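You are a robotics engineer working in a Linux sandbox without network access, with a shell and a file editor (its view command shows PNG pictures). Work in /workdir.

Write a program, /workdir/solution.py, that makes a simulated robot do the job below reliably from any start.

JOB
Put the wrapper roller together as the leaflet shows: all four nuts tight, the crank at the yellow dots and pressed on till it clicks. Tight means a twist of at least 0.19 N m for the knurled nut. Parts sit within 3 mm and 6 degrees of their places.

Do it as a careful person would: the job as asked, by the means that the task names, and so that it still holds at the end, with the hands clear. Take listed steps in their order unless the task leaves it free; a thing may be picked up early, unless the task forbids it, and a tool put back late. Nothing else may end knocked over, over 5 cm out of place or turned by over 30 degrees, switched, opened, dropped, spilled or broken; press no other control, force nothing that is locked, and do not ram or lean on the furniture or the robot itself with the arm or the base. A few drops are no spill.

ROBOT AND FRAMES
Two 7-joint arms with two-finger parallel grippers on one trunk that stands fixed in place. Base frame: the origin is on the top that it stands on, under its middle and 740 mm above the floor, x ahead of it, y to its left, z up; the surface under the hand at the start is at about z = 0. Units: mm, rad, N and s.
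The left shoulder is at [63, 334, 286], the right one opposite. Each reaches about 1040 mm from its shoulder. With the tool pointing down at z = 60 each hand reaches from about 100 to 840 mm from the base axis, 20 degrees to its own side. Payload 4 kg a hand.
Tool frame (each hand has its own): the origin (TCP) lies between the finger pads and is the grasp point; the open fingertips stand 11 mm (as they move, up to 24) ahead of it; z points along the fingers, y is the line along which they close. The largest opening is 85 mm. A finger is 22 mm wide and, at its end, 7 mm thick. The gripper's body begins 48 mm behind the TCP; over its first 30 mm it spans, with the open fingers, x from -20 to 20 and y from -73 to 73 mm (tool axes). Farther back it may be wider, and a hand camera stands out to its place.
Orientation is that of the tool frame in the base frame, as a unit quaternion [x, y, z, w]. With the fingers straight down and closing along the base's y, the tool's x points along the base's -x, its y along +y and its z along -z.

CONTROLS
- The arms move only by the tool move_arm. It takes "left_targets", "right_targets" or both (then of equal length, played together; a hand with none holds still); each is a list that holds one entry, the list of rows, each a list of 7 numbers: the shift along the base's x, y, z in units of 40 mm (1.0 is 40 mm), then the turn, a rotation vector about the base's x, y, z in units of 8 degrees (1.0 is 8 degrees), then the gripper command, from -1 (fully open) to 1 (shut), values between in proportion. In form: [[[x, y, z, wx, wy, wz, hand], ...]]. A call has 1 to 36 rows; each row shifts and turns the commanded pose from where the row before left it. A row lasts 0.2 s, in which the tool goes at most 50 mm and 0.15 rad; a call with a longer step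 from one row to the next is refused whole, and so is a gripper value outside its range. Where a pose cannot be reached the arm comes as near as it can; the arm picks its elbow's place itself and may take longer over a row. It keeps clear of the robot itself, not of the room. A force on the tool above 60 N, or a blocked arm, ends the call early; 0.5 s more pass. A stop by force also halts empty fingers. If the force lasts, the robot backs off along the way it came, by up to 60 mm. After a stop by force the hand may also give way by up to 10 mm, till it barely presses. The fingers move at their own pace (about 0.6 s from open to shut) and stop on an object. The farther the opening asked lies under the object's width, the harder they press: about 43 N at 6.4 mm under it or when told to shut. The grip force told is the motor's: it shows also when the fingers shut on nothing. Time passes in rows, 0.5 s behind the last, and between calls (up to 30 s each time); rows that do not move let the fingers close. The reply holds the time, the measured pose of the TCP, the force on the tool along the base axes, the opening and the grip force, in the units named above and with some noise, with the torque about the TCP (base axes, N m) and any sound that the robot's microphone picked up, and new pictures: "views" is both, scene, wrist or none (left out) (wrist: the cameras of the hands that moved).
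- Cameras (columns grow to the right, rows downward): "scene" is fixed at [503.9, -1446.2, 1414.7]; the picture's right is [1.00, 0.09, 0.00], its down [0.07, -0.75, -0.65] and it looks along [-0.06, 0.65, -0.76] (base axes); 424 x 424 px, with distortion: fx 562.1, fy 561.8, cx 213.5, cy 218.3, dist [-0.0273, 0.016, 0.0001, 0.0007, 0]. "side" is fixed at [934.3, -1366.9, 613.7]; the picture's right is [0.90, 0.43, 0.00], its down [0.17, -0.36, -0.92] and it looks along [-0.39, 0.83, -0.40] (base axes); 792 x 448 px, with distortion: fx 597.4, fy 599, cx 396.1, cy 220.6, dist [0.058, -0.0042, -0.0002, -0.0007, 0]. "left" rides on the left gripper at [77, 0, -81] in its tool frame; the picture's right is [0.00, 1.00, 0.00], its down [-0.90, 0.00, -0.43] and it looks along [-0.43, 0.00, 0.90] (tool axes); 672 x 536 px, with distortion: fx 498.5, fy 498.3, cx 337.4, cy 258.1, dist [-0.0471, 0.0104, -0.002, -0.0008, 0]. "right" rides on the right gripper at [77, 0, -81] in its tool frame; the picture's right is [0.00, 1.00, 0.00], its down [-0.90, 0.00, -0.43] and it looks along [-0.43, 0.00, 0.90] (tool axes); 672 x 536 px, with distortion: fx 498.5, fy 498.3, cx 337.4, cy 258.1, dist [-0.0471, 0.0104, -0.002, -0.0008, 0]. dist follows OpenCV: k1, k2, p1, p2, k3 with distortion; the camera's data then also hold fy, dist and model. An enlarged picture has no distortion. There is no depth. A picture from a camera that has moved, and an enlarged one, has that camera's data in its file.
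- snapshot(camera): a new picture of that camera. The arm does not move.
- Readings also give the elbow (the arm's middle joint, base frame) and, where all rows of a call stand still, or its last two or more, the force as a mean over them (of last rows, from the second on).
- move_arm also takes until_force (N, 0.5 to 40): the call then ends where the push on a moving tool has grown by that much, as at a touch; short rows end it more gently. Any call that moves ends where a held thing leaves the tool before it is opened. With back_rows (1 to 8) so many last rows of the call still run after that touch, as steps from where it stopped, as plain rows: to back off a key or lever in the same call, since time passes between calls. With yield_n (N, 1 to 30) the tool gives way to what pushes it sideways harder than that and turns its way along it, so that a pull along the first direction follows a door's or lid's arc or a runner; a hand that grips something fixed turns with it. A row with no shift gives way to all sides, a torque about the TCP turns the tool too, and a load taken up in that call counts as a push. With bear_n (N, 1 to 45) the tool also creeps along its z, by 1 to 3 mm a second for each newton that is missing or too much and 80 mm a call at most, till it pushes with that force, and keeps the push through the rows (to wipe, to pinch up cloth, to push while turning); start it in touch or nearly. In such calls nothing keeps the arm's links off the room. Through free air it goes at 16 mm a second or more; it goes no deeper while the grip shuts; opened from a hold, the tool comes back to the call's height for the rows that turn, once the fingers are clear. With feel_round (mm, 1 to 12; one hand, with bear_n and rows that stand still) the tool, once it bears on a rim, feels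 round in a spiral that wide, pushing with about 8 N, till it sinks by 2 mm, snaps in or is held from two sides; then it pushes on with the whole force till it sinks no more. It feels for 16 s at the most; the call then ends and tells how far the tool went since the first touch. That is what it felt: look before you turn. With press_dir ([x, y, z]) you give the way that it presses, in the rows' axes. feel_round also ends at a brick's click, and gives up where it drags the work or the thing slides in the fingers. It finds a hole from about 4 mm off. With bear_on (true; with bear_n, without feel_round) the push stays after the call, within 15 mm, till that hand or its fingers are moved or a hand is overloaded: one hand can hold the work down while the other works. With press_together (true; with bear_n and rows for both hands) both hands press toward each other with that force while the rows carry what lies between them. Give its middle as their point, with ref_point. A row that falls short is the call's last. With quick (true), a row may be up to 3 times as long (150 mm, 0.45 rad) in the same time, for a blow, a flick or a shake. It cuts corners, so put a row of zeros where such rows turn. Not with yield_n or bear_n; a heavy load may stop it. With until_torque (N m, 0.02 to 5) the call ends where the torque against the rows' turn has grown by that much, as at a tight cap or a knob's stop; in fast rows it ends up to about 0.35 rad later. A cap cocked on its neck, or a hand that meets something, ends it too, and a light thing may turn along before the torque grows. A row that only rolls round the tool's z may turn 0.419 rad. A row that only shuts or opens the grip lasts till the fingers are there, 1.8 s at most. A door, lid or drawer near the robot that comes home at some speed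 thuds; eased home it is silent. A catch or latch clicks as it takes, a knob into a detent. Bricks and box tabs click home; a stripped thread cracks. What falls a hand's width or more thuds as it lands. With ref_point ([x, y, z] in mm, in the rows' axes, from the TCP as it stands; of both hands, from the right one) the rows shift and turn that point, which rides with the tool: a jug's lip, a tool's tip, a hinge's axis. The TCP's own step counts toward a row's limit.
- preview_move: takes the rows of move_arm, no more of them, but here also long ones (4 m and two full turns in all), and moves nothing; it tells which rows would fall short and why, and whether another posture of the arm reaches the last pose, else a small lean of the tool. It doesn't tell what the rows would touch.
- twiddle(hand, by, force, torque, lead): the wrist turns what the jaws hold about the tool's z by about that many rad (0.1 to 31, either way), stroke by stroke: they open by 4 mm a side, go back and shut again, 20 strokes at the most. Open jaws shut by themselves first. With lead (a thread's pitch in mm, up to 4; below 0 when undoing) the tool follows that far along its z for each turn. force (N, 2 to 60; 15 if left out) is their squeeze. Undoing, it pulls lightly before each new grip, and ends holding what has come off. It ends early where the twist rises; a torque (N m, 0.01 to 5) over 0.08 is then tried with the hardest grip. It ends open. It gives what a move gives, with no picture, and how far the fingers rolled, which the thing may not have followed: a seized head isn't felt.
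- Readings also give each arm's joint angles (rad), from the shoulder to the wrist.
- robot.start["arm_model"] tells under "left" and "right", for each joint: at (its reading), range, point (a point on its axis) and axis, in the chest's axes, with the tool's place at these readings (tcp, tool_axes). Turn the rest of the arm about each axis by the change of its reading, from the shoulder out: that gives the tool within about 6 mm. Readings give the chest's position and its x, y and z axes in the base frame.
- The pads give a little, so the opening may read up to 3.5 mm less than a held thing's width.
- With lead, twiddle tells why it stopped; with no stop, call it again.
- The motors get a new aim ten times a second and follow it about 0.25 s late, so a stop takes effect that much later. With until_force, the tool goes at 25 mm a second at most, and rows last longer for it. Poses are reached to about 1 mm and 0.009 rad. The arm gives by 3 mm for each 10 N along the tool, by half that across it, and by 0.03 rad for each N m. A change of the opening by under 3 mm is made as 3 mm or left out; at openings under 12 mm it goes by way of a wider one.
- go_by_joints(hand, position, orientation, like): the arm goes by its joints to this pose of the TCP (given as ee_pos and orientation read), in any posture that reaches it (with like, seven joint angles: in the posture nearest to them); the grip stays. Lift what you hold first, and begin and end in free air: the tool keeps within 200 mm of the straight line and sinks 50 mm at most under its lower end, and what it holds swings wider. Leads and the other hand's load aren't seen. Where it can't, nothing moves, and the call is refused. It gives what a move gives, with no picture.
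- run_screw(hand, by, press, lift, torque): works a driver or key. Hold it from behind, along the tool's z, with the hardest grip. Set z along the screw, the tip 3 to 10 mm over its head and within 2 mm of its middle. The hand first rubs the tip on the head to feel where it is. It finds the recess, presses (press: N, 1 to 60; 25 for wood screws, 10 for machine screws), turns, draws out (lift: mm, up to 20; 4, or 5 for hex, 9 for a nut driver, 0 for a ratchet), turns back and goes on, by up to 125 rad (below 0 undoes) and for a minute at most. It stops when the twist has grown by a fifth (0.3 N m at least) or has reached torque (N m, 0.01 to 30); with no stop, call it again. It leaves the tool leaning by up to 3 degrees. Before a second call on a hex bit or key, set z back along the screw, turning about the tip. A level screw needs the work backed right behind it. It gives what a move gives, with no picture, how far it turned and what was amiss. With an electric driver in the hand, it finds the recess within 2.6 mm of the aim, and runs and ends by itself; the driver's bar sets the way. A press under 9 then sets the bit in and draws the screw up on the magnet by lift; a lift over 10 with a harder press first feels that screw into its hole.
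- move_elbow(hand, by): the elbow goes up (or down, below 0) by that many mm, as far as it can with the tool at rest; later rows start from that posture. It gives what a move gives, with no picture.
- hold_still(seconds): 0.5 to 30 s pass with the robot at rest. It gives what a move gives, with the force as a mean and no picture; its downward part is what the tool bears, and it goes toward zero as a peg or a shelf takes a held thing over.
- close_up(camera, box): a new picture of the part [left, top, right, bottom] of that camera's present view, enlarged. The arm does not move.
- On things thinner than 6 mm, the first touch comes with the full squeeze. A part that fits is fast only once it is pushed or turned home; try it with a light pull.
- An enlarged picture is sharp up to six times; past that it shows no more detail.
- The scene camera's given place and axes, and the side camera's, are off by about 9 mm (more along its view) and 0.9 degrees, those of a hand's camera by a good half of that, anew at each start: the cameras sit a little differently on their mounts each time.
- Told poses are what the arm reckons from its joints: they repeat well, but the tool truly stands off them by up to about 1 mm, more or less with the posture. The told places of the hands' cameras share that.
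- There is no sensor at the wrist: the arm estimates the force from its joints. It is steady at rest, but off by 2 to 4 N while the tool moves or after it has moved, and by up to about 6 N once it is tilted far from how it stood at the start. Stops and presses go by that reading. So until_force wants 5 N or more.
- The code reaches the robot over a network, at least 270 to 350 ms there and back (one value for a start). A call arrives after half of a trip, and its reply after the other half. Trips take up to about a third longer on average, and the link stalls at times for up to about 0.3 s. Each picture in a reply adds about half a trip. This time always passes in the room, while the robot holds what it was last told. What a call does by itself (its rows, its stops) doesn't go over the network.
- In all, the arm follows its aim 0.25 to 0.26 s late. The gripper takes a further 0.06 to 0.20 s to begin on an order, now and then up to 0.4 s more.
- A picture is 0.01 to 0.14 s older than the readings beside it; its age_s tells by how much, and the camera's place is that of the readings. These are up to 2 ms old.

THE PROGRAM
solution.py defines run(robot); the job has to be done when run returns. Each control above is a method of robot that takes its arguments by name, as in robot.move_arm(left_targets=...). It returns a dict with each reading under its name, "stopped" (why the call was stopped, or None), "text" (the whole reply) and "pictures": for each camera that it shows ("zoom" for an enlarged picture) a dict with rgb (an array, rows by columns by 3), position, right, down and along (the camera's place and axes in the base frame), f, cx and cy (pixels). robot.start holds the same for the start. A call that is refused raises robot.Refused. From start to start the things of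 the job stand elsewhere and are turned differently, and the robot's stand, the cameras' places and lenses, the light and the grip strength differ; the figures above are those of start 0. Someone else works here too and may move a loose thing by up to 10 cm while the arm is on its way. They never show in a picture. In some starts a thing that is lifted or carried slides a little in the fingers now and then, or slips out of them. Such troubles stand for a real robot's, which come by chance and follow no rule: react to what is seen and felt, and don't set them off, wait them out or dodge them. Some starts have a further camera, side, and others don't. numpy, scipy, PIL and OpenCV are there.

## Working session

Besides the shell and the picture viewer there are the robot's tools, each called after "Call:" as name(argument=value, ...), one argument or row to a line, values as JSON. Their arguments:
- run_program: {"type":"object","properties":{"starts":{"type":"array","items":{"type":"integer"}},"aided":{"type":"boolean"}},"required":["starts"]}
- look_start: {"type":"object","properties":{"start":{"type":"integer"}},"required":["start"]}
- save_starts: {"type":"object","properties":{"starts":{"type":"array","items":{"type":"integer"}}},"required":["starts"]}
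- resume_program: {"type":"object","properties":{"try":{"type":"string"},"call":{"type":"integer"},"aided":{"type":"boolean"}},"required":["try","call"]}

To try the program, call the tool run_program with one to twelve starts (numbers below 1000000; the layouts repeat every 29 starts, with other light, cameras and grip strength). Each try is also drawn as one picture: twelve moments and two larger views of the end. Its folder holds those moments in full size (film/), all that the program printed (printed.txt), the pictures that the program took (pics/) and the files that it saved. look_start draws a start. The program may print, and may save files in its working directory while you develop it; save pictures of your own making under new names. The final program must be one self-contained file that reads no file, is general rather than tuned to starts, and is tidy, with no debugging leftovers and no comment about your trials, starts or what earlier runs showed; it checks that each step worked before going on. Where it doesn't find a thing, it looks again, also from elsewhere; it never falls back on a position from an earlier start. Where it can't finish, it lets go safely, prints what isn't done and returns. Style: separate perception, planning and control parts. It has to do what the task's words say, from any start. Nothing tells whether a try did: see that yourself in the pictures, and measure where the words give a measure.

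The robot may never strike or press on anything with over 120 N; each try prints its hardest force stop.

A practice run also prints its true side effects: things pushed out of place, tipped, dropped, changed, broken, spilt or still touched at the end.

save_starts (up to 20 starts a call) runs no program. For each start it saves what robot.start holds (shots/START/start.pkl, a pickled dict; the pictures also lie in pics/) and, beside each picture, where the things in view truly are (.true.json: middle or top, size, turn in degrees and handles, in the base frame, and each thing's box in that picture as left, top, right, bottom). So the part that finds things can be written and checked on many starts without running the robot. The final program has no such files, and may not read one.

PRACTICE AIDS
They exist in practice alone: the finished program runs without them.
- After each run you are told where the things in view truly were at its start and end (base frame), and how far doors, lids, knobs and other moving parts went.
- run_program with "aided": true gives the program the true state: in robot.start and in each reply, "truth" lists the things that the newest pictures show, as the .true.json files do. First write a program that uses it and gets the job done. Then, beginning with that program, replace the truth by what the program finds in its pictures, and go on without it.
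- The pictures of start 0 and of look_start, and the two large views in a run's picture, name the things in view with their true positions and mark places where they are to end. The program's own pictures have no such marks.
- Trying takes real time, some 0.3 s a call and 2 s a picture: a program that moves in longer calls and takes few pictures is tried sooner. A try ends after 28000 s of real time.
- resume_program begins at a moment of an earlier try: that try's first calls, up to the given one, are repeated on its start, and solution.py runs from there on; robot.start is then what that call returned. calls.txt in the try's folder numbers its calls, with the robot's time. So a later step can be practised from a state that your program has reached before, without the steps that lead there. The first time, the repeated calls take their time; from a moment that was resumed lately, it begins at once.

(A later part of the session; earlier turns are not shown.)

View /workdir/v/f.png

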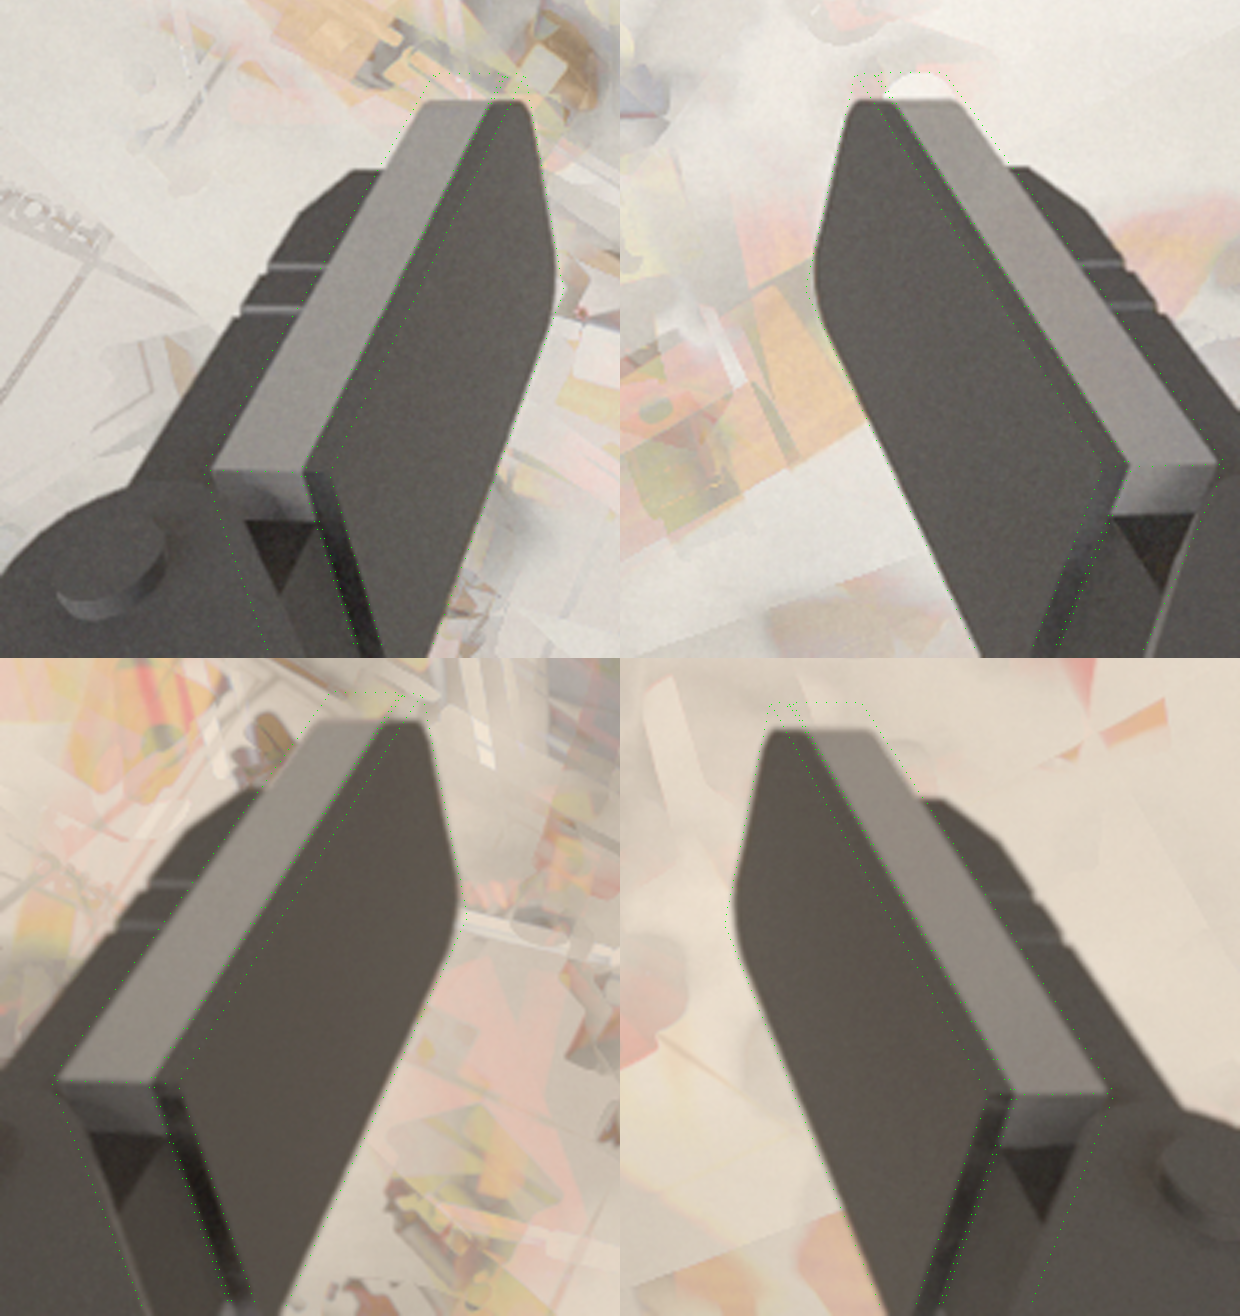

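```bash
cd /workdir; ls; wc -l src/*.py; cat cfg.json; cat build.py
```

```text
__pycache__
build.py
cfg.json
det0.pkl
det1.pkl
dev.py
devlib.py
e0.py
e1.py
e_drop.py
ed.py
ev.sh
fix.pkl
lg.sh
lib.py
m1.py
m2.py
m3.py
m4.py
meas.py
mont.py
ms.py
o0
o1
p1.py
p2.py
p3.py
p4.py
pics
q1.py
runs
shots
solution.py
src
src_v1
src_v2
src_v3
start0
t1.py
t10.py
t11.py
t2.py
t3.py
t4.py
t5.py
t6.py
t7.py
t8.py
t9.py
tr.py
truth.pkl
v
x_dev.py
x_survey.py
x_t.py
   184 src/a_geometry.py
   246 src/b_models.py
   298 src/c_perception.py
   309 src/d_finding.py
   490 src/e_planning.py
   140 src/f_control.py
   380 src/g_hand.py
   205 src/h_job.py
  2252 total
{"from":{"2000":{"steps":0,"extra":"e_drop.py","drops":5,"drop_kinds":["ramp","nut","bar","ramp","block","frame","nut"]}}}
import glob,sys,re
src=''.join(open(f).read() for f in sorted(glob.glob('/workdir/src/*.py')))
open('/workdir/lib.py','w').write(src)
if len(sys.argv)>1:
    open('/workdir/solution.py','w').write(src+('' if sys.argv[1]=='final' else '\n\n'+open(sys.argv[1]).read()))
```

```bash
cd /workdir; cat src/a_geometry.py src/b_models.py src/c_perception.py
```

```text
import functools
import itertools
from dataclasses import dataclass, field, replace

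import cv2
import numpy as np
from scipy.ndimage import maximum_filter1d
from scipy.optimize import least_squares
from scipy.spatial import ConvexHull
from scipy.spatial.transform import Rotation

# ======================================================================================
# GEOMETRY: poses are 4 x 4 matrices, lengths are mm, angles are rad
# ======================================================================================

X, Y, Z = np.eye(3)
DEG = np.pi / 180


def log(*words):
    pass


def pose(position=(0, 0, 0), turn=(0, 0, 0)):
    """The pose with this origin and this rotation (a rotation vector or a matrix)."""
    turn = np.asarray(turn, float)
    result = np.eye(4)
    result[:3, :3] = turn if turn.ndim == 2 else cv2.Rodrigues(turn)[0]
    result[:3, 3] = position
    return result


def spin(axis, angle):
    return pose(turn=np.asarray(axis, float) * angle)


def inverse(a):
    return pose(-a[:3, :3].T @ a[:3, 3], a[:3, :3].T)


def place(a, points):
    return np.asarray(points, float) @ a[:3, :3].T + a[:3, 3]


def rotation_between(a, b):
    """The rotation vector, in the base's axes, that turns pose a into pose b."""
    return Rotation.from_matrix(b[:3, :3] @ a[:3, :3].T).as_rotvec()


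def pose_error(a, b):
    """The shift and the turn that take pose a to pose b."""
    return np.r_[b[:3, 3] - a[:3, 3], rotation_between(a, b)]


def heading(a):
    return np.arctan2(a[1, 0], a[0, 0])


def wrap(angle):
    return (angle + np.pi) % (2 * np.pi) - np.pi


def norm(v):
    return np.linalg.norm(v, axis=-1)


def unit(v):
    v = np.asarray(v, float)
    return v / np.maximum(norm(v), 1e-12)[..., None]


def nudged(a, step, about):
    """Pose a, turned by step[3:] about a point and shifted by step[:3]."""
    return pose(about + step[:3], step[3:]) @ pose(-about) @ a


def across(axis):
    """Two unit vectors at right angles to an axis and to each other."""
    first = unit(np.cross(axis, Z if abs(axis[2]) < 0.9 else Y))
    return first, np.cross(axis, first)


def circle(centre, axis, radius, count):
    """Points on a circle, and its direction at each."""
    first, second = across(axis)
    angle = np.arange(count)[:, None] * 2 * np.pi / count
    return (centre + radius * (np.cos(angle) * first + np.sin(angle) * second),
            np.cos(angle) * second - np.sin(angle) * first)


def box(xs, ys, zs):
    return np.array(list(itertools.product(xs, ys, zs)), float)


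def prism(xs, profile):
    """A convex (y, z) profile drawn out along x."""
    return np.array([(x, y, z) for x in xs for y, z in profile], float)


def mirrored(corners, axis):
    return [corners, corners * (1 - 2 * axis)]


class Shape:
    """A rigid thing made of convex blocks and cylinders, with the edges that a camera may see.

    A cylinder is (one end, the other end, radius); a ring is a drawn circle (centre, axis, radius).
    """

    def __init__(self, blocks=(), cylinders=(), rings=(), pitch=1.5):
        self.cylinders = [(np.array(a, float), np.array(b, float), r) for a, b, r in cylinders]
        self.pitch = pitch
        self.pieces = list(blocks) + [
            np.vstack([circle(end, unit(b - a), r, 16)[0] for end in (a, b)]) for a, b, r in self.cylinders]
        faces = [np.unique(ConvexHull(piece).equations.round(6), axis=0) for piece in self.pieces]
        self.planes = np.tile([0, 0, 0, -1.0], (len(faces), max(map(len, faces)), 1))
        for planes, face in zip(self.planes, faces):
            planes[:len(face)] = face
        self.corners = np.vstack(self.pieces)
        self.centre = (self.corners.min(0) + self.corners.max(0)) / 2
        self.radius = norm(self.corners - self.centre).max()
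        self.middles = np.array([piece.mean(0) for piece in self.pieces])
        self.radii = np.array([norm(piece - piece.mean(0)).max() for piece in self.pieces])
        lines = [line for piece, face in zip(blocks, faces) for line in self._creases(piece, face)]
        lines += [circle(np.array(c, float), axis, r, max(12, int(2 * np.pi * r / pitch))) for c, axis, r in rings]
        self.points = np.vstack([p for p, _ in lines] + [np.zeros((0, 3))])
        self.directions = np.vstack([d for _, d in lines] + [np.zeros((0, 3))])

    def _samples(self, a, b):
        count = max(1, int(norm(b - a) / self.pitch))
        share = (np.arange(count)[:, None] + 0.5) / count
        return a + share * (b - a), np.tile(unit(b - a), (count, 1))

    def _creases(self, piece, face):
        """Samples of a block's edges, without those that lie flat against another block."""
        touching = np.abs(piece @ face[:, :3].T + face[:, 3]) < 1e-3
        for i, j in itertools.combinations(range(len(piece)), 2):
            if np.sum(touching[i] & touching[j]) >= 2:
                points, directions = self._samples(piece[i], piece[j])
                probes = circle(np.zeros(3), directions[0], 0.1, 25)[0]
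                filled = (self.distance((points[:, None] + probes).reshape(-1, 3)) < 0).reshape(-1, 25).sum(1)
                keep = (np.abs(filled - 12.5) > 1.2) & (filled < 23)
                yield points[keep], directions[keep]

    def skin(self):
        """Points spread over the surface, for tests of clearance."""
        spacing, layers = np.clip(2.5 * self.pitch, 4, 14), []
        for piece in self.pieces:
            for a, b, c in piece[ConvexHull(piece).simplices]:
                count = int(max(norm(b - a), norm(c - a), norm(c - b)) / spacing) + 1
                i, j = np.array([(i, j) for i in range(count + 1) for j in range(count + 1 - i)]).T[..., None] / count
                layers.append(a + i * (b - a) + j * (c - a))
        points = np.vstack([self.corners] + layers)
        return points[np.unique(np.round(points / (0.7 * spacing)), axis=0, return_index=True)[1]]

    def distance(self, points):
        """A lower bound of how far points lie outside; below 0 inside."""
        return (self.planes[..., :3] @ points.T + self.planes[..., 3:]).max(1).min(0)

    def hides(self, eye, points, margin=-0.15):
        """Which points the shape, grown by a margin, hides from an eye."""
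        normals = self.planes[..., :3]
        height = normals @ eye + self.planes[..., 3] - margin * norm(normals)
        rate = normals @ (points - eye).T
        rate[np.abs(rate) < 1e-9] = 1e-9
        crossing = -height[..., None] / rate
        enter = np.where(rate < 0, crossing, 0).max(1)
        leave = np.where(rate > 0, crossing, 1).min(1)
        return (enter < np.minimum(leave, 1)).any(0)

    def edges(self, eye):
        """The edge samples that an eye sees, with the flanks of the cylinders: (points, directions)."""
        lines = [(self.points, self.directions)]
        for a, b, radius in self.cylinders:
            axis = unit(b - a)
            toward = eye - a - axis * ((eye - a) @ axis)
            cosine = radius / max(norm(toward), 1.01 * radius)
            for side in (-1, 1):
                out = radius * (cosine * unit(toward) + side * np.sqrt(1 - cosine ** 2) * np.cross(axis, unit(toward)))
                lines.append(self._samples(a + out, b + out))
        points, directions = np.vstack([p for p, _ in lines]), np.vstack([d for _, d in lines])
        seen = ~self.hides(eye, points)
        return points[seen], directions[seen]


# ======================================================================================
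# MODELS: the parts, the plate and the robot
# A part's x runs along the rollers and its z up when it is in its place. The plate's
# x points to the yellow dots, and its origin lies on the table under its middle.
# ======================================================================================

PLATE_TOP = 14.0
FRAME_X, ROD_Y, ROD_TOP = 85.0, 30.0, 130.0
PEG_X, PEG_Y, PEG_TOP = 40.0, 55.0, 26.0
DOTS = np.array([(FRAME_X, -62, PLATE_TOP), (FRAME_X, 62, PLATE_TOP)])
FRAME_HEIGHT, SLOT_FLOOR = 88.5, 22.0
BLOCK_HEIGHT, BLOCK_AXIS = 33.0, 25.6
BAR_HEIGHT, NUT_HEIGHT = 12.0, 14.0
THREAD_LENGTH, THREAD_PITCH = 6.0, 1.0
RAMP_LOW, RAMP_HIGH = 35.0, 58.0
SHAFT_END, HUB_DEPTH, CRANK_THROW = 120.0, 14.0, 44.0
CRADLE_AXIS, CRADLE_PITCH = 29.0, 70.0


def plate_shape():
    rods = [(x, y) for x in (-FRAME_X, FRAME_X) for y in (-ROD_Y, ROD_Y)]
    pegs = [(x, y) for x in (-PEG_X, PEG_X) for y in (-PEG_Y, PEG_Y)]
    return Shape([box((-102.6, 102.6), (-79.6, 79.6), (2, PLATE_TOP))],
                 [((*p, PLATE_TOP), (*p, ROD_TOP - 1), 2.9) for p in rods]
                 + [((*p, PLATE_TOP), (*p, PEG_TOP - 1), 4.1) for p in pegs],
                 [(dot, Z, 8.0) for dot in DOTS] + [((*p, PEG_TOP), Z, 3.0) for p in pegs]
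                 + [((*p, ROD_TOP), Z, 1.95) for p in rods], pitch=2.5)


def frame_shape():
    post = prism((-9, 9), [(12.5, 0), (41, 0), (41, FRAME_HEIGHT), (14.5, FRAME_HEIGHT), (12.5, FRAME_HEIGHT - 3)])
    return Shape(mirrored(post, Y) + [box((-9, 9), (-12.5, 12.5), (0, SLOT_FLOOR))],
                 rings=[((0, y, FRAME_HEIGHT), Z, 4.0) for y in (-ROD_Y, ROD_Y)])


def block_shape():
    cheek = prism((-13, 13), [(5.4, 0), (12, 0), (12, BLOCK_HEIGHT), (7.4, BLOCK_HEIGHT), (5.4, BLOCK_HEIGHT - 3)])
    flanges = [f for pair in mirrored(box((9.75, 13), (12, 16.5), (0, BLOCK_HEIGHT)), Y) for f in mirrored(pair, X)]
    return Shape(mirrored(cheek, Y) + flanges + [box((-13, 13), (-5.4, 5.4), (0, BLOCK_AXIS - 5))], pitch=1.2)


def bar_shape():
    return Shape([box((-9, 9), (-41, 41), (0, BAR_HEIGHT))],
                 rings=[((0, y, z), Z, 4.0) for y in (-ROD_Y, ROD_Y) for z in (0, BAR_HEIGHT)])


def nut_shape():
    """A knurled disc on a collar."""
    return Shape(cylinders=[((0, 0, 4), (0, 0, NUT_HEIGHT - 0.3), 12.5), ((0, 0, 0), (0, 0, 4), 7)],
                 rings=[((0, 0, z), Z, r) for z, r in ((NUT_HEIGHT, 12.5), (NUT_HEIGHT, 4.15), (4, 12.8), (0, 7), (0, 4.15))],
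                 pitch=0.8)


def ramp_shape():
    return Shape([prism((-66, 66), [(-20, 0), (20, 0), (20, RAMP_HIGH), (-20, RAMP_LOW)])], pitch=2)


def roller_shape(end):
    """A roller about its axis; its gear is at -x."""
    return Shape(cylinders=[(-69 * X, 69 * X, 16), (-100 * X, (end - 1) * X, 5), (-109 * X, -100 * X, 16.5)],
                 rings=[(x * X, X, r) for x, r in ((-69.3, 16), (69.3, 16), (end, 4), (-100, 16.5), (-109, 16.5))])


def crank_shape():
    """The crank as it hangs, about the mouth of its hub."""
    low = -CRANK_THROW * Z
    return Shape([box((17, 22), (-9, 9), (-CRANK_THROW, 0))],
                 [(0 * X, 22 * X, 10), (low + 17 * X, low + 22 * X, 10), (low + 24 * X, low + 60.5 * X, 10)],
                 [(0 * X, X, 10), (0 * X, X, 5.5), (22 * X, X, 10), (low + 17 * X, X, 10), (low + 24 * X, X, 10),
                  (low + 60.5 * X, X, 10), (low + 62.5 * X, X, 8)], pitch=1.2)


def cradle_shape():
    """The rollers' cradle, about the table point midway between them."""
    half = CRADLE_PITCH / 2
    walls = [box((79.5, 91), (-half - 24.5, half + 24.5), (8, CRADLE_AXIS - 5))]
    walls += [box((79.5, 91), ys, (CRADLE_AXIS - 5, 32))
              for ys in ((-half - 24.5, -half - 6.2), (6.2 - half, half - 6.2), (half + 6.2, half + 24.5))]
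    return Shape([box((-100, 100), (-half - 24.5, half + 24.5), (0, 8))] + [w for p in walls for w in mirrored(p, X)],
                 pitch=2.5)


PLATE, CRADLE = plate_shape(), cradle_shape()
SLAB = Shape(PLATE.pieces[:1], pitch=10)
GEAR = Shape(cylinders=[(-109 * X, -100 * X, 16.5)])
LEAFLET = Shape([prism((-210, 210), [(0, 0), (165, 286), (165, 0)])], pitch=4)
WALL = Shape([box((-900, 900), (165, 300), (0, 900))], pitch=100)
CRADLE_Y, LEAFLET_Y = 165.0, 255.0


@dataclass
class Pinch:
    """Where a part may be gripped: the jaws close along an axis and reach down past a point by some depth."""
    point: tuple
    axis: np.ndarray
    width: float
    depth: float
    cost: float = 0.0


@dataclass
class Part:
    """A kind of part.

    It is sought by patches of its paint, of about this size and up to spread mm from its mark (or else its
    middle), and is taken as found with these shares of its edges and of its paint. It can be fitted after
    each of its turns. Its tiers are the directions that may be upward as it lies: first as it is laid out,
    then by how often it has to be gripped anew to get there. A round part has a spindle.
    """
    shape: Shape
    paint: str
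    patch: float
    spread: float
    proof: tuple
    turns: list
    tiers: list
    pinches: list
    spindle: np.ndarray = None
    mark: np.ndarray = None

    def __post_init__(self):
        self.mark = self.shape.centre if self.mark is None else self.mark
        self.rests = [up for tier in self.tiers for up in tier]

    def tier(self, up):
        """The tier of the rest that comes nearest to having a direction upward."""
        return int(np.argmax([max(np.dot(tier, up)) for tier in self.tiers]))


def roller_part(end, paint):
    return Part(roller_shape(end), paint, 12, 16, (0.5, 0), NO_TURN, [[Z]],
                [Pinch((x, 0, 0), Y, 32, 9, abs(x) / 50) for x in (0, -20, 20)], X, -104.5 * X)


NO_TURN, HALF_TURN = [np.eye(4)], [np.eye(4), spin(Z, np.pi)]
ALL_SIDES = [[Z], [X, Y, -Y, -X], [-Z]]
RIM = [spin(Z, angle * DEG)[:3, 0] for angle in range(0, 360, 30)]
RAMP_SLOPE = unit([0, RAMP_LOW - RAMP_HIGH, 40])
PARTS = {
    "frame": Part(frame_shape(), "red", 36, 30, (0.65, 0.3), HALF_TURN, ALL_SIDES,
                  [Pinch((0, y, z), axis, width, 15, cost) for y in (-26.75, 26.75) for z, axis, width, cost in
                   ((72, X, 18, 0), (72, Y, 28.5, 0.6), (16, X, 18, 1), (50, Y, 28.5, 1.2))]
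                  + [Pinch((0, 0, SLOT_FLOOR / 2), Z, SLOT_FLOOR, 7, 1.2)]),
    "block": Part(block_shape(), "brass", 16, 14, (0.55, 0.15), HALF_TURN, ALL_SIDES,
                  [Pinch((0, 0, BLOCK_HEIGHT / 2), axis, width, 1.5, cost)
                   for axis, width, cost in ((X, 26, 0), (Y, 33, 1), (Z, BLOCK_HEIGHT, 1.5))]),
    "bar": Part(bar_shape(), "black", 18, 35, (0.66, 0.15),
                HALF_TURN + [pose(BAR_HEIGHT * Z, np.pi * Y) @ turn for turn in HALF_TURN], [[Z, -Z], [X, -X]],
                [Pinch((0, y, 6), X, 18, 4) for y in (-30, 0, 30)]
                + [Pinch((0, y, 6), Z, BAR_HEIGHT, 1, abs(y) / 50) for y in (-25, 0, 25)]),
    "nut": Part(nut_shape(), "hole", 4.5, 7, (0.64, 0.02), [spin(Z, a * DEG) for a in range(0, 360, 30)],
                [[Z], RIM, [-Z]],
                [Pinch((0, 0, 9), axis, 25, 7) for axis in RIM[:6]] + [Pinch((0, 0, 9), Y, 25, 2, 0.5)], Z, 9 * Z),
    "ramp": Part(ramp_shape(), "wood", 44, 50, (0.72, 0.6), NO_TURN, [[Z], [X, -X], [Y, -Y, -RAMP_SLOPE]],
                 [Pinch((x, 0, RAMP_LOW), Y, 40, 7, abs(x) / 50) for x in (0, -20, 20)]
                 + [Pinch((x, y, z), axis, width, 0, 1.5 + abs(x) / 100) for x in (0, -25, 25, -45, 45) for y, z, axis, width in
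                    ((0, 18, Y, 40), (16, 27.5, Z, 55), (0, RAMP_HIGH / 2, Z, RAMP_HIGH))]),
< truncated lines 344-418 >
..."The whole gripper with its camera and the wrist."""
    body = [box((-20, 20), (-22, 22), (-80, -50)), box((-26, 26), (-44, 44), (-120, -75)),
            box((35, 97), (-14, 14), (-125, -76)), box((-60, -35), (-16, 16), (-122, -78)),
            box((25, 74), (-49, 49), (-170, -132))]
    return Shape(finger_shape(opening).pieces + body, [(-92 * Z, -145 * Z, 39), (-145 * Z, -355 * Z, 48)], pitch=12)


def stand_shape(shoulders):
    """The robot's fixed parts: the post in its middle, the arms' columns and the room about their shoulders."""
    return Shape([box((-108, 70), (-30, 30), (80, 122))],
                 [((0, 0, 0), (0, 0, 85), 53), ((-4, 0, 110), (-200, 0, 820), 23)]
                 + [((x, y, 0), (x, y, z), 50) for x, y, z in shoulders]
                 + [((x, y, z - 30), (x, y, z + 200), 75) for x, y, z in shoulders], pitch=12)


# ======================================================================================
# PERCEPTION: models fitted to the edges in the hand camera's pictures
# ======================================================================================

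@dataclass(eq=False)
class Body:
    """A shape at a pose in the base frame."""
    shape: Shape
    pose: np.ndarray
    kind: str = ""

    def centre(self):
        return place(self.pose, self.shape.centre)

    def corners(self):
        return place(self.pose, self.shape.corners)

    def outline(self):
        """The lines that bound the body as seen from above."""
        return ConvexHull(self.corners[:, :2]).equations

    def at(self, new_pose):
        return Body(self.shape, new_pose, self.kind)

    def hides(self, eye, points, margin=-0.15):
        back, rays = inverse(self.pose), unit(points - eye)
        hidden = norm(np.cross(rays, self.centre - eye)) < self.shape.radius + 2 * abs(margin)
        if hidden.any():
            hidden[hidden] = self.shape.hides(place(back, eye), place(back, points[hidden]), margin)
        return hidden

    def distance(self, points):
        return self.shape.distance(place(inverse(self.pose), points))

    def gap_to(self, other, most=30.0):
        """The distance to another body, as far as it is under the most that matters."""
        small, large = sorted((self, other), key=lambda body: body.shape.radius)
        if norm(small.centre - large.centre) > small.shape.radius + large.shape.radius + most:
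            return most
        relative = inverse(large.pose) @ small.pose
        if (large.shape.distance(place(relative, small.shape.middles)) - small.shape.radii).min() > most:
            return most
        return min(most, large.shape.distance(place(relative, small.shape.skin)).min())

    def overlaps(self, other):
        return self.gap_to(other, 0.0) < -2.5


def told_camera(picture):
    u, _, vt = np.linalg.svd(np.array([picture["right"], picture["down"], picture["along"]], float).T)
    return pose(picture["position"], u @ vt)


def direction_bins(normals):
    """Which of eight directions each of some edge normals has."""
    return np.round(np.arctan2(normals[:, 1], normals[:, 0]) * 8 / np.pi).astype(int) % 8


class View:
    """A picture, where it was taken from, and the hand that stood before the lens."""

    def __init__(self, picture, mount_error, hand):
        self.rgb = np.asarray(picture["rgb"])
        self.size = np.array(self.rgb.shape[1::-1])
        self.told = told_camera(picture)
        self.mount_error = mount_error
        self.hand = hand
        self.traced = (None,)
        self.focal = np.array([picture["f"], picture.get("fy") or picture["f"]])
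        self.middle = np.array([picture["cx"], picture["cy"]])
        self.bend = np.zeros(5) if picture.get("dist") is None else np.asarray(picture["dist"], float)

    @property
    def camera(self):
        return self.told @ self.mount_error

    @property
    def eye(self):
        return self.camera[:3, 3]

    def scale(self, point):
        """Pixels for each mm at a point."""
        return self.focal[0] / max((point - self.eye) @ self.camera[:3, 2], 20)

    def project(self, points):
        local = place(inverse(self.camera), points)
        x, y = np.clip(local[..., :2] / np.maximum(local[..., 2:], 1), -1.5, 1.5).T
        k1, k2, p1, p2, k3 = self.bend
        r = x * x + y * y
        gain = 1 + r * (k1 + r * (k2 + r * k3))
        bent = [x * gain + 2 * p1 * x * y + p2 * (r + 2 * x * x), y * gain + p1 * (r + 2 * y * y) + 2 * p2 * x * y]
        return np.array(bent).T * self.focal + self.middle

    def cast(self, pixels, height):
        """Where the rays through pixels meet a level plane."""
        flat = (np.asarray(pixels, float).reshape(-1, 1, 2) - self.middle) / self.focal
        flat = cv2.undistortPoints(flat, np.eye(3), self.bend).reshape(-1, 2)
        rays = np.c_[flat, np.ones(len(flat))] @ self.camera[:3, :3].T
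        return self.eye + rays * ((height - self.eye[2]) / np.minimum(rays[:, 2], -0.05))[:, None]

    def contains(self, pixels, border=3):
        return ((pixels >= border) & (pixels < self.size - border)).all(-1)

    def shows(self, points, blockers=()):
        """Which points lie in the picture with nothing known before them."""
        seen = self.contains(self.project(points))
        for body, margin in [(self.hand, 0.8)] + [(body, -0.15) for body in blockers]:
            if seen.any():
                seen[seen] = ~body.hides(self.eye, points[seen], margin)
        return seen

    def silhouette(self, body):
        mask = np.zeros(self.rgb.shape[:2], np.uint8)
        for piece in body.shape.pieces:
            points = place(body.pose, piece)
            if ((points - self.eye) @ self.camera[:3, 2]).min() > 10:
                cv2.fillConvexPoly(mask, cv2.convexHull(np.round(self.project(points)).astype(np.int32)), 1)
        return mask > 0

    def smooth(self):
        return cv2.GaussianBlur(self.rgb.astype(np.float32), (0, 0), 0.8)

    def slopes(self):
        return [cv2.Sobel(self.smooth, cv2.CV_32F, dx, 1 - dx, scale=1 / 8) for dx in (1, 0)]

    def grain(self):
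        """The slope that the picture's noise alone gives."""
        return max(0.5, float(np.median(norm(self.slopes[0][::3, ::3]))))

    def edge_maps(self):
        """For each of eight directions, how clearly an edge with that normal passes each pixel."""
        gx, gy = self.slopes
        ways = [(np.float32(np.cos(a)), np.float32(np.sin(a))) for a in np.arange(8) * np.pi / 8]
        return [np.clip(((norm(gx * c + gy * s) - 1.5 * norm(gy * c - gx * s)) / self.grain - 1) / 5, 0, 1)
                for c, s in ways]

    def trace(self, body, blockers=(), everywhere=False):
        """The body's edge samples in sight: points, their pixels and the edges' normals in the picture."""
        points, directions = body.shape.edges(place(inverse(body.pose), self.eye))
        points, directions = place(body.pose, points), directions @ body.pose[:3, :3].T
        seen = norm(np.cross(directions, unit(points - self.eye))) > 0.2
        if not everywhere:
            seen &= self.shows(points, blockers)
        points, directions = points[seen], directions[seen]
        pixels = self.project(points)
        along = unit(self.project(points + 0.1 * directions) - pixels)
        return points, pixels, along[:, ::-1] * (-1, 1)

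    def nearest_edges(self, pixels, normals, reach):
        """For each sample, the offset along its normal to the likeliest edge, and a weight from 0 to 1."""
        steps = np.arange(-np.ceil(reach) - 1, np.ceil(reach) + 2)
        along = normals[:, ::-1] * (1, -1)
        line = pixels[:, None] + steps[:, None] * normals[:, None]
        gx, gy = [sum(cv2.remap(slope, (line + k * along[:, None]).astype(np.float32), None, cv2.INTER_LINEAR)
                      for k in (-1.5, 0, 1.5)) / 3 for slope in self.slopes]
        nx, ny = normals.T[..., None, None]
        strength = norm(gx * nx + gy * ny)
        aligned = np.maximum(strength - 1.5 * norm(gy * nx - gx * ny), 0)
        before, here, after = strength[:, :-2], strength[:, 1:-1], strength[:, 2:]
        peaks = aligned[:, 1:-1] * ((here >= before) & (here >= after))
        best = (np.sqrt(peaks) * np.exp(-0.5 * (steps[1:-1] / (0.6 * reach + 0.5)) ** 2)).argmax(1)
        a, b, c, peak = (table[np.arange(len(best)), best] for table in (before, here, after, peaks))
        offsets = steps[1:-1][best] + np.clip(0.5 * (a - c) / np.minimum(a - 2 * b + c, -1e-6), -1, 1)
        return offsets, np.clip((peak / self.grain - 1) / 5, 0, 1)

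    def pulls(self, body, reach, blockers=()):
        """How the picture pulls on each edge sample: points, pixels per mm of shift, offsets, weights."""
        points, pixels, normals = self.trace(body, blockers)
        if not len(points):
            return points, points, np.zeros(0), np.zeros(0)
        offsets, weights = self.nearest_edges(pixels, normals, reach)
        gains = np.array([((self.project(points + 0.01 * axis) - pixels) * normals).sum(1) / 0.01 for axis in (X, Y, Z)])
        return points, gains.T, offsets, weights

    def support(self, body, blockers=()):
        """The share of the body's edges in sight that the picture bears out; each direction counts alike."""
        _, pixels, normals = self.trace(body, blockers)
        if not len(pixels):
            return 0.0
        slack = max(1.3, 0.45 * self.scale(body.centre))
        offsets, weights = self.nearest_edges(pixels, normals, slack + 1)
        alike = (np.abs(normals @ normals.T) > 0.92).mean(1)
        return float(np.average(weights * (np.abs(offsets) < slack), weights=1 / (alike + 0.08)))

    def wide_maps(self):
        return np.array([cv2.GaussianBlur(cv2.dilate(m, np.ones((9, 9))), (0, 0), 3) for m in self.edge_maps])

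    def evidence(self, body, like):
        """Roughly how well a body lies on the picture's edges, judged by those that show of one nearly like it."""
        if self.traced[0] is not like:
            points, _, normals = self.trace(like)
            self.traced = like, place(inverse(like.pose), points), direction_bins(normals)
        _, points, bins = self.traced
        columns, rows = np.clip(np.round(self.project(place(body.pose, points))).astype(int), 0, self.size - 1).T
        return float(self.wide_maps[bins, rows, columns].sum())

    def sight(self, body, blockers=()):
        """The share of the edges on the body's near side that are in sight."""
        seen = self.shows(self.trace(body, everywhere=True)[0], blockers)
        return float(seen.sum() / max(len(seen), 1))


ON_TABLE = np.array([20, 20, 1e-3, 1e-5, 1e-5, 0.5])


def refine(views, body, leeway=ON_TABLE, reach=3.0, blockers=(), axes=np.eye(3), rounds=6, about=None):
    """Fit a body to the edges in some views.

    leeway tells how far it may plausibly shift along and turn about the given axes; reach (mm) how far
    the edges are sought at first.
    """
    about, total = body.centre if about is None else about, np.zeros(6)
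    to_base = np.kron(np.eye(2), axes)
    for share in np.linspace(0, 1, rounds):
        matrix = np.diag(8.0 / leeway ** 2)
        vector = -matrix @ total
        for view in views:
            pixels = max(reach * view.scale(about), 2.0) ** (1 - share) * 2.0 ** share
            points, gains, offsets, weights = view.pulls(body, pixels, blockers)
            rows = np.c_[gains, np.cross(points - about, gains)] @ to_base
            weights = weights / (1 + (offsets / (0.4 * pixels)) ** 2)
            matrix += rows.T @ (rows * weights[:, None])
            vector += rows.T @ (offsets * weights)
        step = np.linalg.solve(matrix, vector)
        total += step
        body = body.at(nudged(body.pose, to_base @ step, about))
    return body


def find_dots(view):
    """Pixels of the flat yellow spots that are as large and as round as the plate's dots."""
    r, g, b = view.smooth.transpose(2, 0, 1) + 1
    mask = ((g - b) / r > 0.25) & (g / r > 0.62) & (g / r < 1.05) & (g > 70)
    count, labels, stats, _ = cv2.connectedComponentsWithStats(mask.astype(np.uint8))
    dots = []
    for index in np.flatnonzero((stats[:, 4] > 60) & (stats[:, 4] < 6000)):
        pixels = np.argwhere(labels == index)[:, ::-1]
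        spread = 2 * np.sqrt(np.linalg.eigvalsh(np.cov(view.cast(pixels, PLATE_TOP)[:, :2].T)))
        if 6.8 < spread[0] and spread[1] < min(10.5, 1.2 * spread[0]):
            dots.append(pixels.mean(0))
    return dots


def find_plate(view, blockers=()):
    """The plate, from its two dots and its edges, or None."""
    spots = [view.cast(dot, PLATE_TOP)[0] for dot in find_dots(view)]
    found = []
    for first, second in itertools.permutations(spots, 2):
        if abs(norm(second - first) - norm(DOTS[1] - DOTS[0])) < 9:
            turn = spin(Z, np.arctan2(*(second - first)[1::-1]) - np.pi / 2)
            guess = Body(PLATE, pose((first + second) / 2 - place(turn, DOTS.mean(0))) @ turn, "plate")
            loose = refine([view], guess, np.array([20, 20, 10, 0.02, 0.02, 0.5]), 5, blockers, rounds=8)
            found.append((view.support(loose, blockers), len(found), guess))
    return max(found)[2] if found and max(found)[0] > 0.3 else None


def calibrate(views, plate, blockers):
    """How the camera truly sits on its mount, and the plate, from views of the plate from many sides."""
    leeway = np.array([6, 6, 6, 0.012, 0.012, 0.012, 30, 30, 0.3, 0.2])

    def apply(values):
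        for view in views:
            view.mount_error = pose(values[:3], values[3:6])
        return plate.at(pose(values[6:9]) @ plate.pose @ spin(Z, values[9]))

    sightings = [(view, dot) for view in views for dot in find_dots(view)]

    def dot_errors(values):
        dots = place(apply(values).pose, DOTS)
        errors = [min(view.project(dots) - dot, key=norm) for view, dot in sightings]
        return np.concatenate(errors + [values / leeway])

    values = least_squares(dot_errors, np.zeros(10), x_scale=leeway, loss="soft_l1").x
    for reach in (6, 5, 4, 3, 2.5, 2, 2):
        body = apply(values)
        matrix = np.diag(8.0 / leeway ** 2)
        vector = -matrix @ values
        for view in views:
            points, gains, offsets, weights = view.pulls(body, reach, blockers)
            axes = view.camera[:3, :3]
            rows = np.c_[-gains @ axes, -np.cross(points - view.eye, gains) @ axes,
                         gains, np.cross(points - body.pose[:3, 3], gains)[:, 2]]
            weights = weights / (1 + (offsets / (0.4 * reach)) ** 2)
            matrix += rows.T @ (rows * weights[:, None])
            vector += rows.T @ (offsets * weights)
        values = values + np.linalg.solve(matrix, vector)
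    plate = apply(values)
    return views[0].mount_error, plate
```

```bash
cd /workdir; sed -n 155,246p src/b_models.py
```

```text
                [Pinch((0, 0, 9), axis, 25, 7) for axis in RIM[:6]] + [Pinch((0, 0, 9), Y, 25, 2, 0.5)], Z, 9 * Z),
    "ramp": Part(ramp_shape(), "wood", 44, 50, (0.72, 0.6), NO_TURN, [[Z], [X, -X], [Y, -Y, -RAMP_SLOPE]],
                 [Pinch((x, 0, RAMP_LOW), Y, 40, 7, abs(x) / 50) for x in (0, -20, 20)]
                 + [Pinch((x, y, z), axis, width, 0, 1.5 + abs(x) / 100) for x in (0, -25, 25, -45, 45) for y, z, axis, width in
                    ((0, 18, Y, 40), (16, 27.5, Z, 55), (0, RAMP_HIGH / 2, Z, RAMP_HIGH))]),
    "drive roller": roller_part(SHAFT_END, "brass"),
    "pressure roller": roller_part(100, "blue"),
    "crank": Part(crank_shape(), "black", 18, 16, (0.58, 0.25), [spin(X, -np.pi / 2), spin(X, np.pi / 2)], [[Y, -Y]],
                  [Pinch((35, 0, -CRANK_THROW), Z, 20, 8), Pinch((50, 0, -CRANK_THROW), Y, 20, 8),
                   Pinch((50, 0, -CRANK_THROW), Z, 20, 8, 1.5)],
                  mark=np.array([42, 0, -CRANK_THROW])),
}


@dataclass(eq=False)
class Step:
    """One part going to its seat on the plate.

    It comes from one way, and meets its guides (earlier steps, or else the plate) at entry mm from
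    where it is let go; that is its seat, shifted by the release.
    """
    name: str
    kind: str
    seat: np.ndarray
    entry: float
    guides: tuple = ()
    way: tuple = (0, 0, 1)
    release: np.ndarray = field(default_factory=pose)


def leaflet_steps():
    """The steps in the leaflet's order."""
    ends = {"plain": -FRAME_X, "dotted": FRAME_X}
    frame_top = PLATE_TOP + FRAME_HEIGHT
    bar_top = frame_top + BAR_HEIGHT
    steps = [Step(f"{end} frame", "frame", pose((x, 0, PLATE_TOP)), ROD_TOP - PLATE_TOP) for end, x in ends.items()]
    for level, roller, z in (("lower", "drive roller", PLATE_TOP + SLOT_FLOOR),
                             ("upper", "pressure roller", PLATE_TOP + SLOT_FLOOR + BLOCK_HEIGHT)):
        blocks = [Step(f"{level} {end} block", "block", pose((x, 0, z)), frame_top - z, (f"{end} frame",))
                  for end, x in ends.items()]
        steps += blocks + [Step(roller, roller, pose((0, 0, z + BLOCK_AXIS)), BLOCK_HEIGHT - BLOCK_AXIS + 16.5,
                                tuple(block.name for block in blocks))]
    steps += [Step(f"{end} bar", "bar", pose((x, 0, frame_top)), ROD_TOP - frame_top) for end, x in ends.items()]
    steps += [Step(f"{end} {side} nut", "nut", pose((x, y, bar_top)), ROD_TOP - bar_top - THREAD_LENGTH,
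                   release=pose(THREAD_LENGTH * Z))
              for end, x in ends.items() for side, y in (("front", -ROD_Y), ("back", ROD_Y))]
    steps += [Step(f"{side} ramp", "ramp", pose((0, y, PLATE_TOP)) @ spin(Z, turn), 7,
                   release=pose((0, 0, 8), 10 * DEG * X))
              for side, y, turn in (("front", -PEG_Y, 0), ("back", PEG_Y, np.pi))]
    hub = pose((SHAFT_END - HUB_DEPTH, 0, PLATE_TOP + SLOT_FLOOR + BLOCK_AXIS))
    return steps + [Step("crank", "crank", hub, HUB_DEPTH + 2, ("drive roller",), (1, 0, 0))]


STEPS = leaflet_steps()

TOOL_DOWN = pose(turn=np.diag([-1.0, 1, -1]))
FULL_OPENING = 85.0


def tip_reach(opening):
    """How far the fingertips stand ahead of the TCP."""
    return np.sqrt(57.5 ** 2 - (opening / 2 - 5.7) ** 2) - 33.0


@functools.cache
def finger_shape(opening):
    """The fingers and their linkages in the tool frame, at an opening in whole mm."""
    face, tip = opening / 2, tip_reach(opening)
    knuckle = 62 + 11 * np.sqrt(opening / FULL_OPENING)
    finger = [box((-11, 11), (face, face + 7.5), (tip - 38, tip)),
              box((-11, 11), (face + 7.5, face + 13.5), (tip - 40, tip - 5)),
              prism((-19.5, 19.5), [(face + 1.5, tip - 41), (face + 13, tip - 39), (20, -80), (7, -78)]),
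              prism((-13.5, 13.5), [(face + 13, tip - 38), (face + 28, tip - 44), (face + 32, tip - 51),
                                    (knuckle, -73), (knuckle, -92), (30, -92)])]
    return Shape([piece for part in finger for piece in mirrored(part, Y)], pitch=12)


@functools.cache
def hand_shape(opening):
    """The whole gripper with its camera and the wrist."""
    body = [box((-20, 20), (-22, 22), (-80, -50)), box((-26, 26), (-44, 44), (-120, -75)),
            box((35, 97), (-14, 14), (-125, -76)), box((-60, -35), (-16, 16), (-122, -78)),
            box((25, 74), (-49, 49), (-170, -132))]
    return Shape(finger_shape(opening).pieces + body, [(-92 * Z, -145 * Z, 39), (-145 * Z, -355 * Z, 48)], pitch=12)


def stand_shape(shoulders):
    """The robot's fixed parts: the post in its middle, the arms' columns and the room about their shoulders."""
    return Shape([box((-108, 70), (-30, 30), (80, 122))],
                 [((0, 0, 0), (0, 0, 85), 53), ((-4, 0, 110), (-200, 0, 820), 23)]
                 + [((x, y, 0), (x, y, z), 50) for x, y, z in shoulders]
                 + [((x, y, z - 30), (x, y, z + 200), 75) for x, y, z in shoulders], pitch=12)
```

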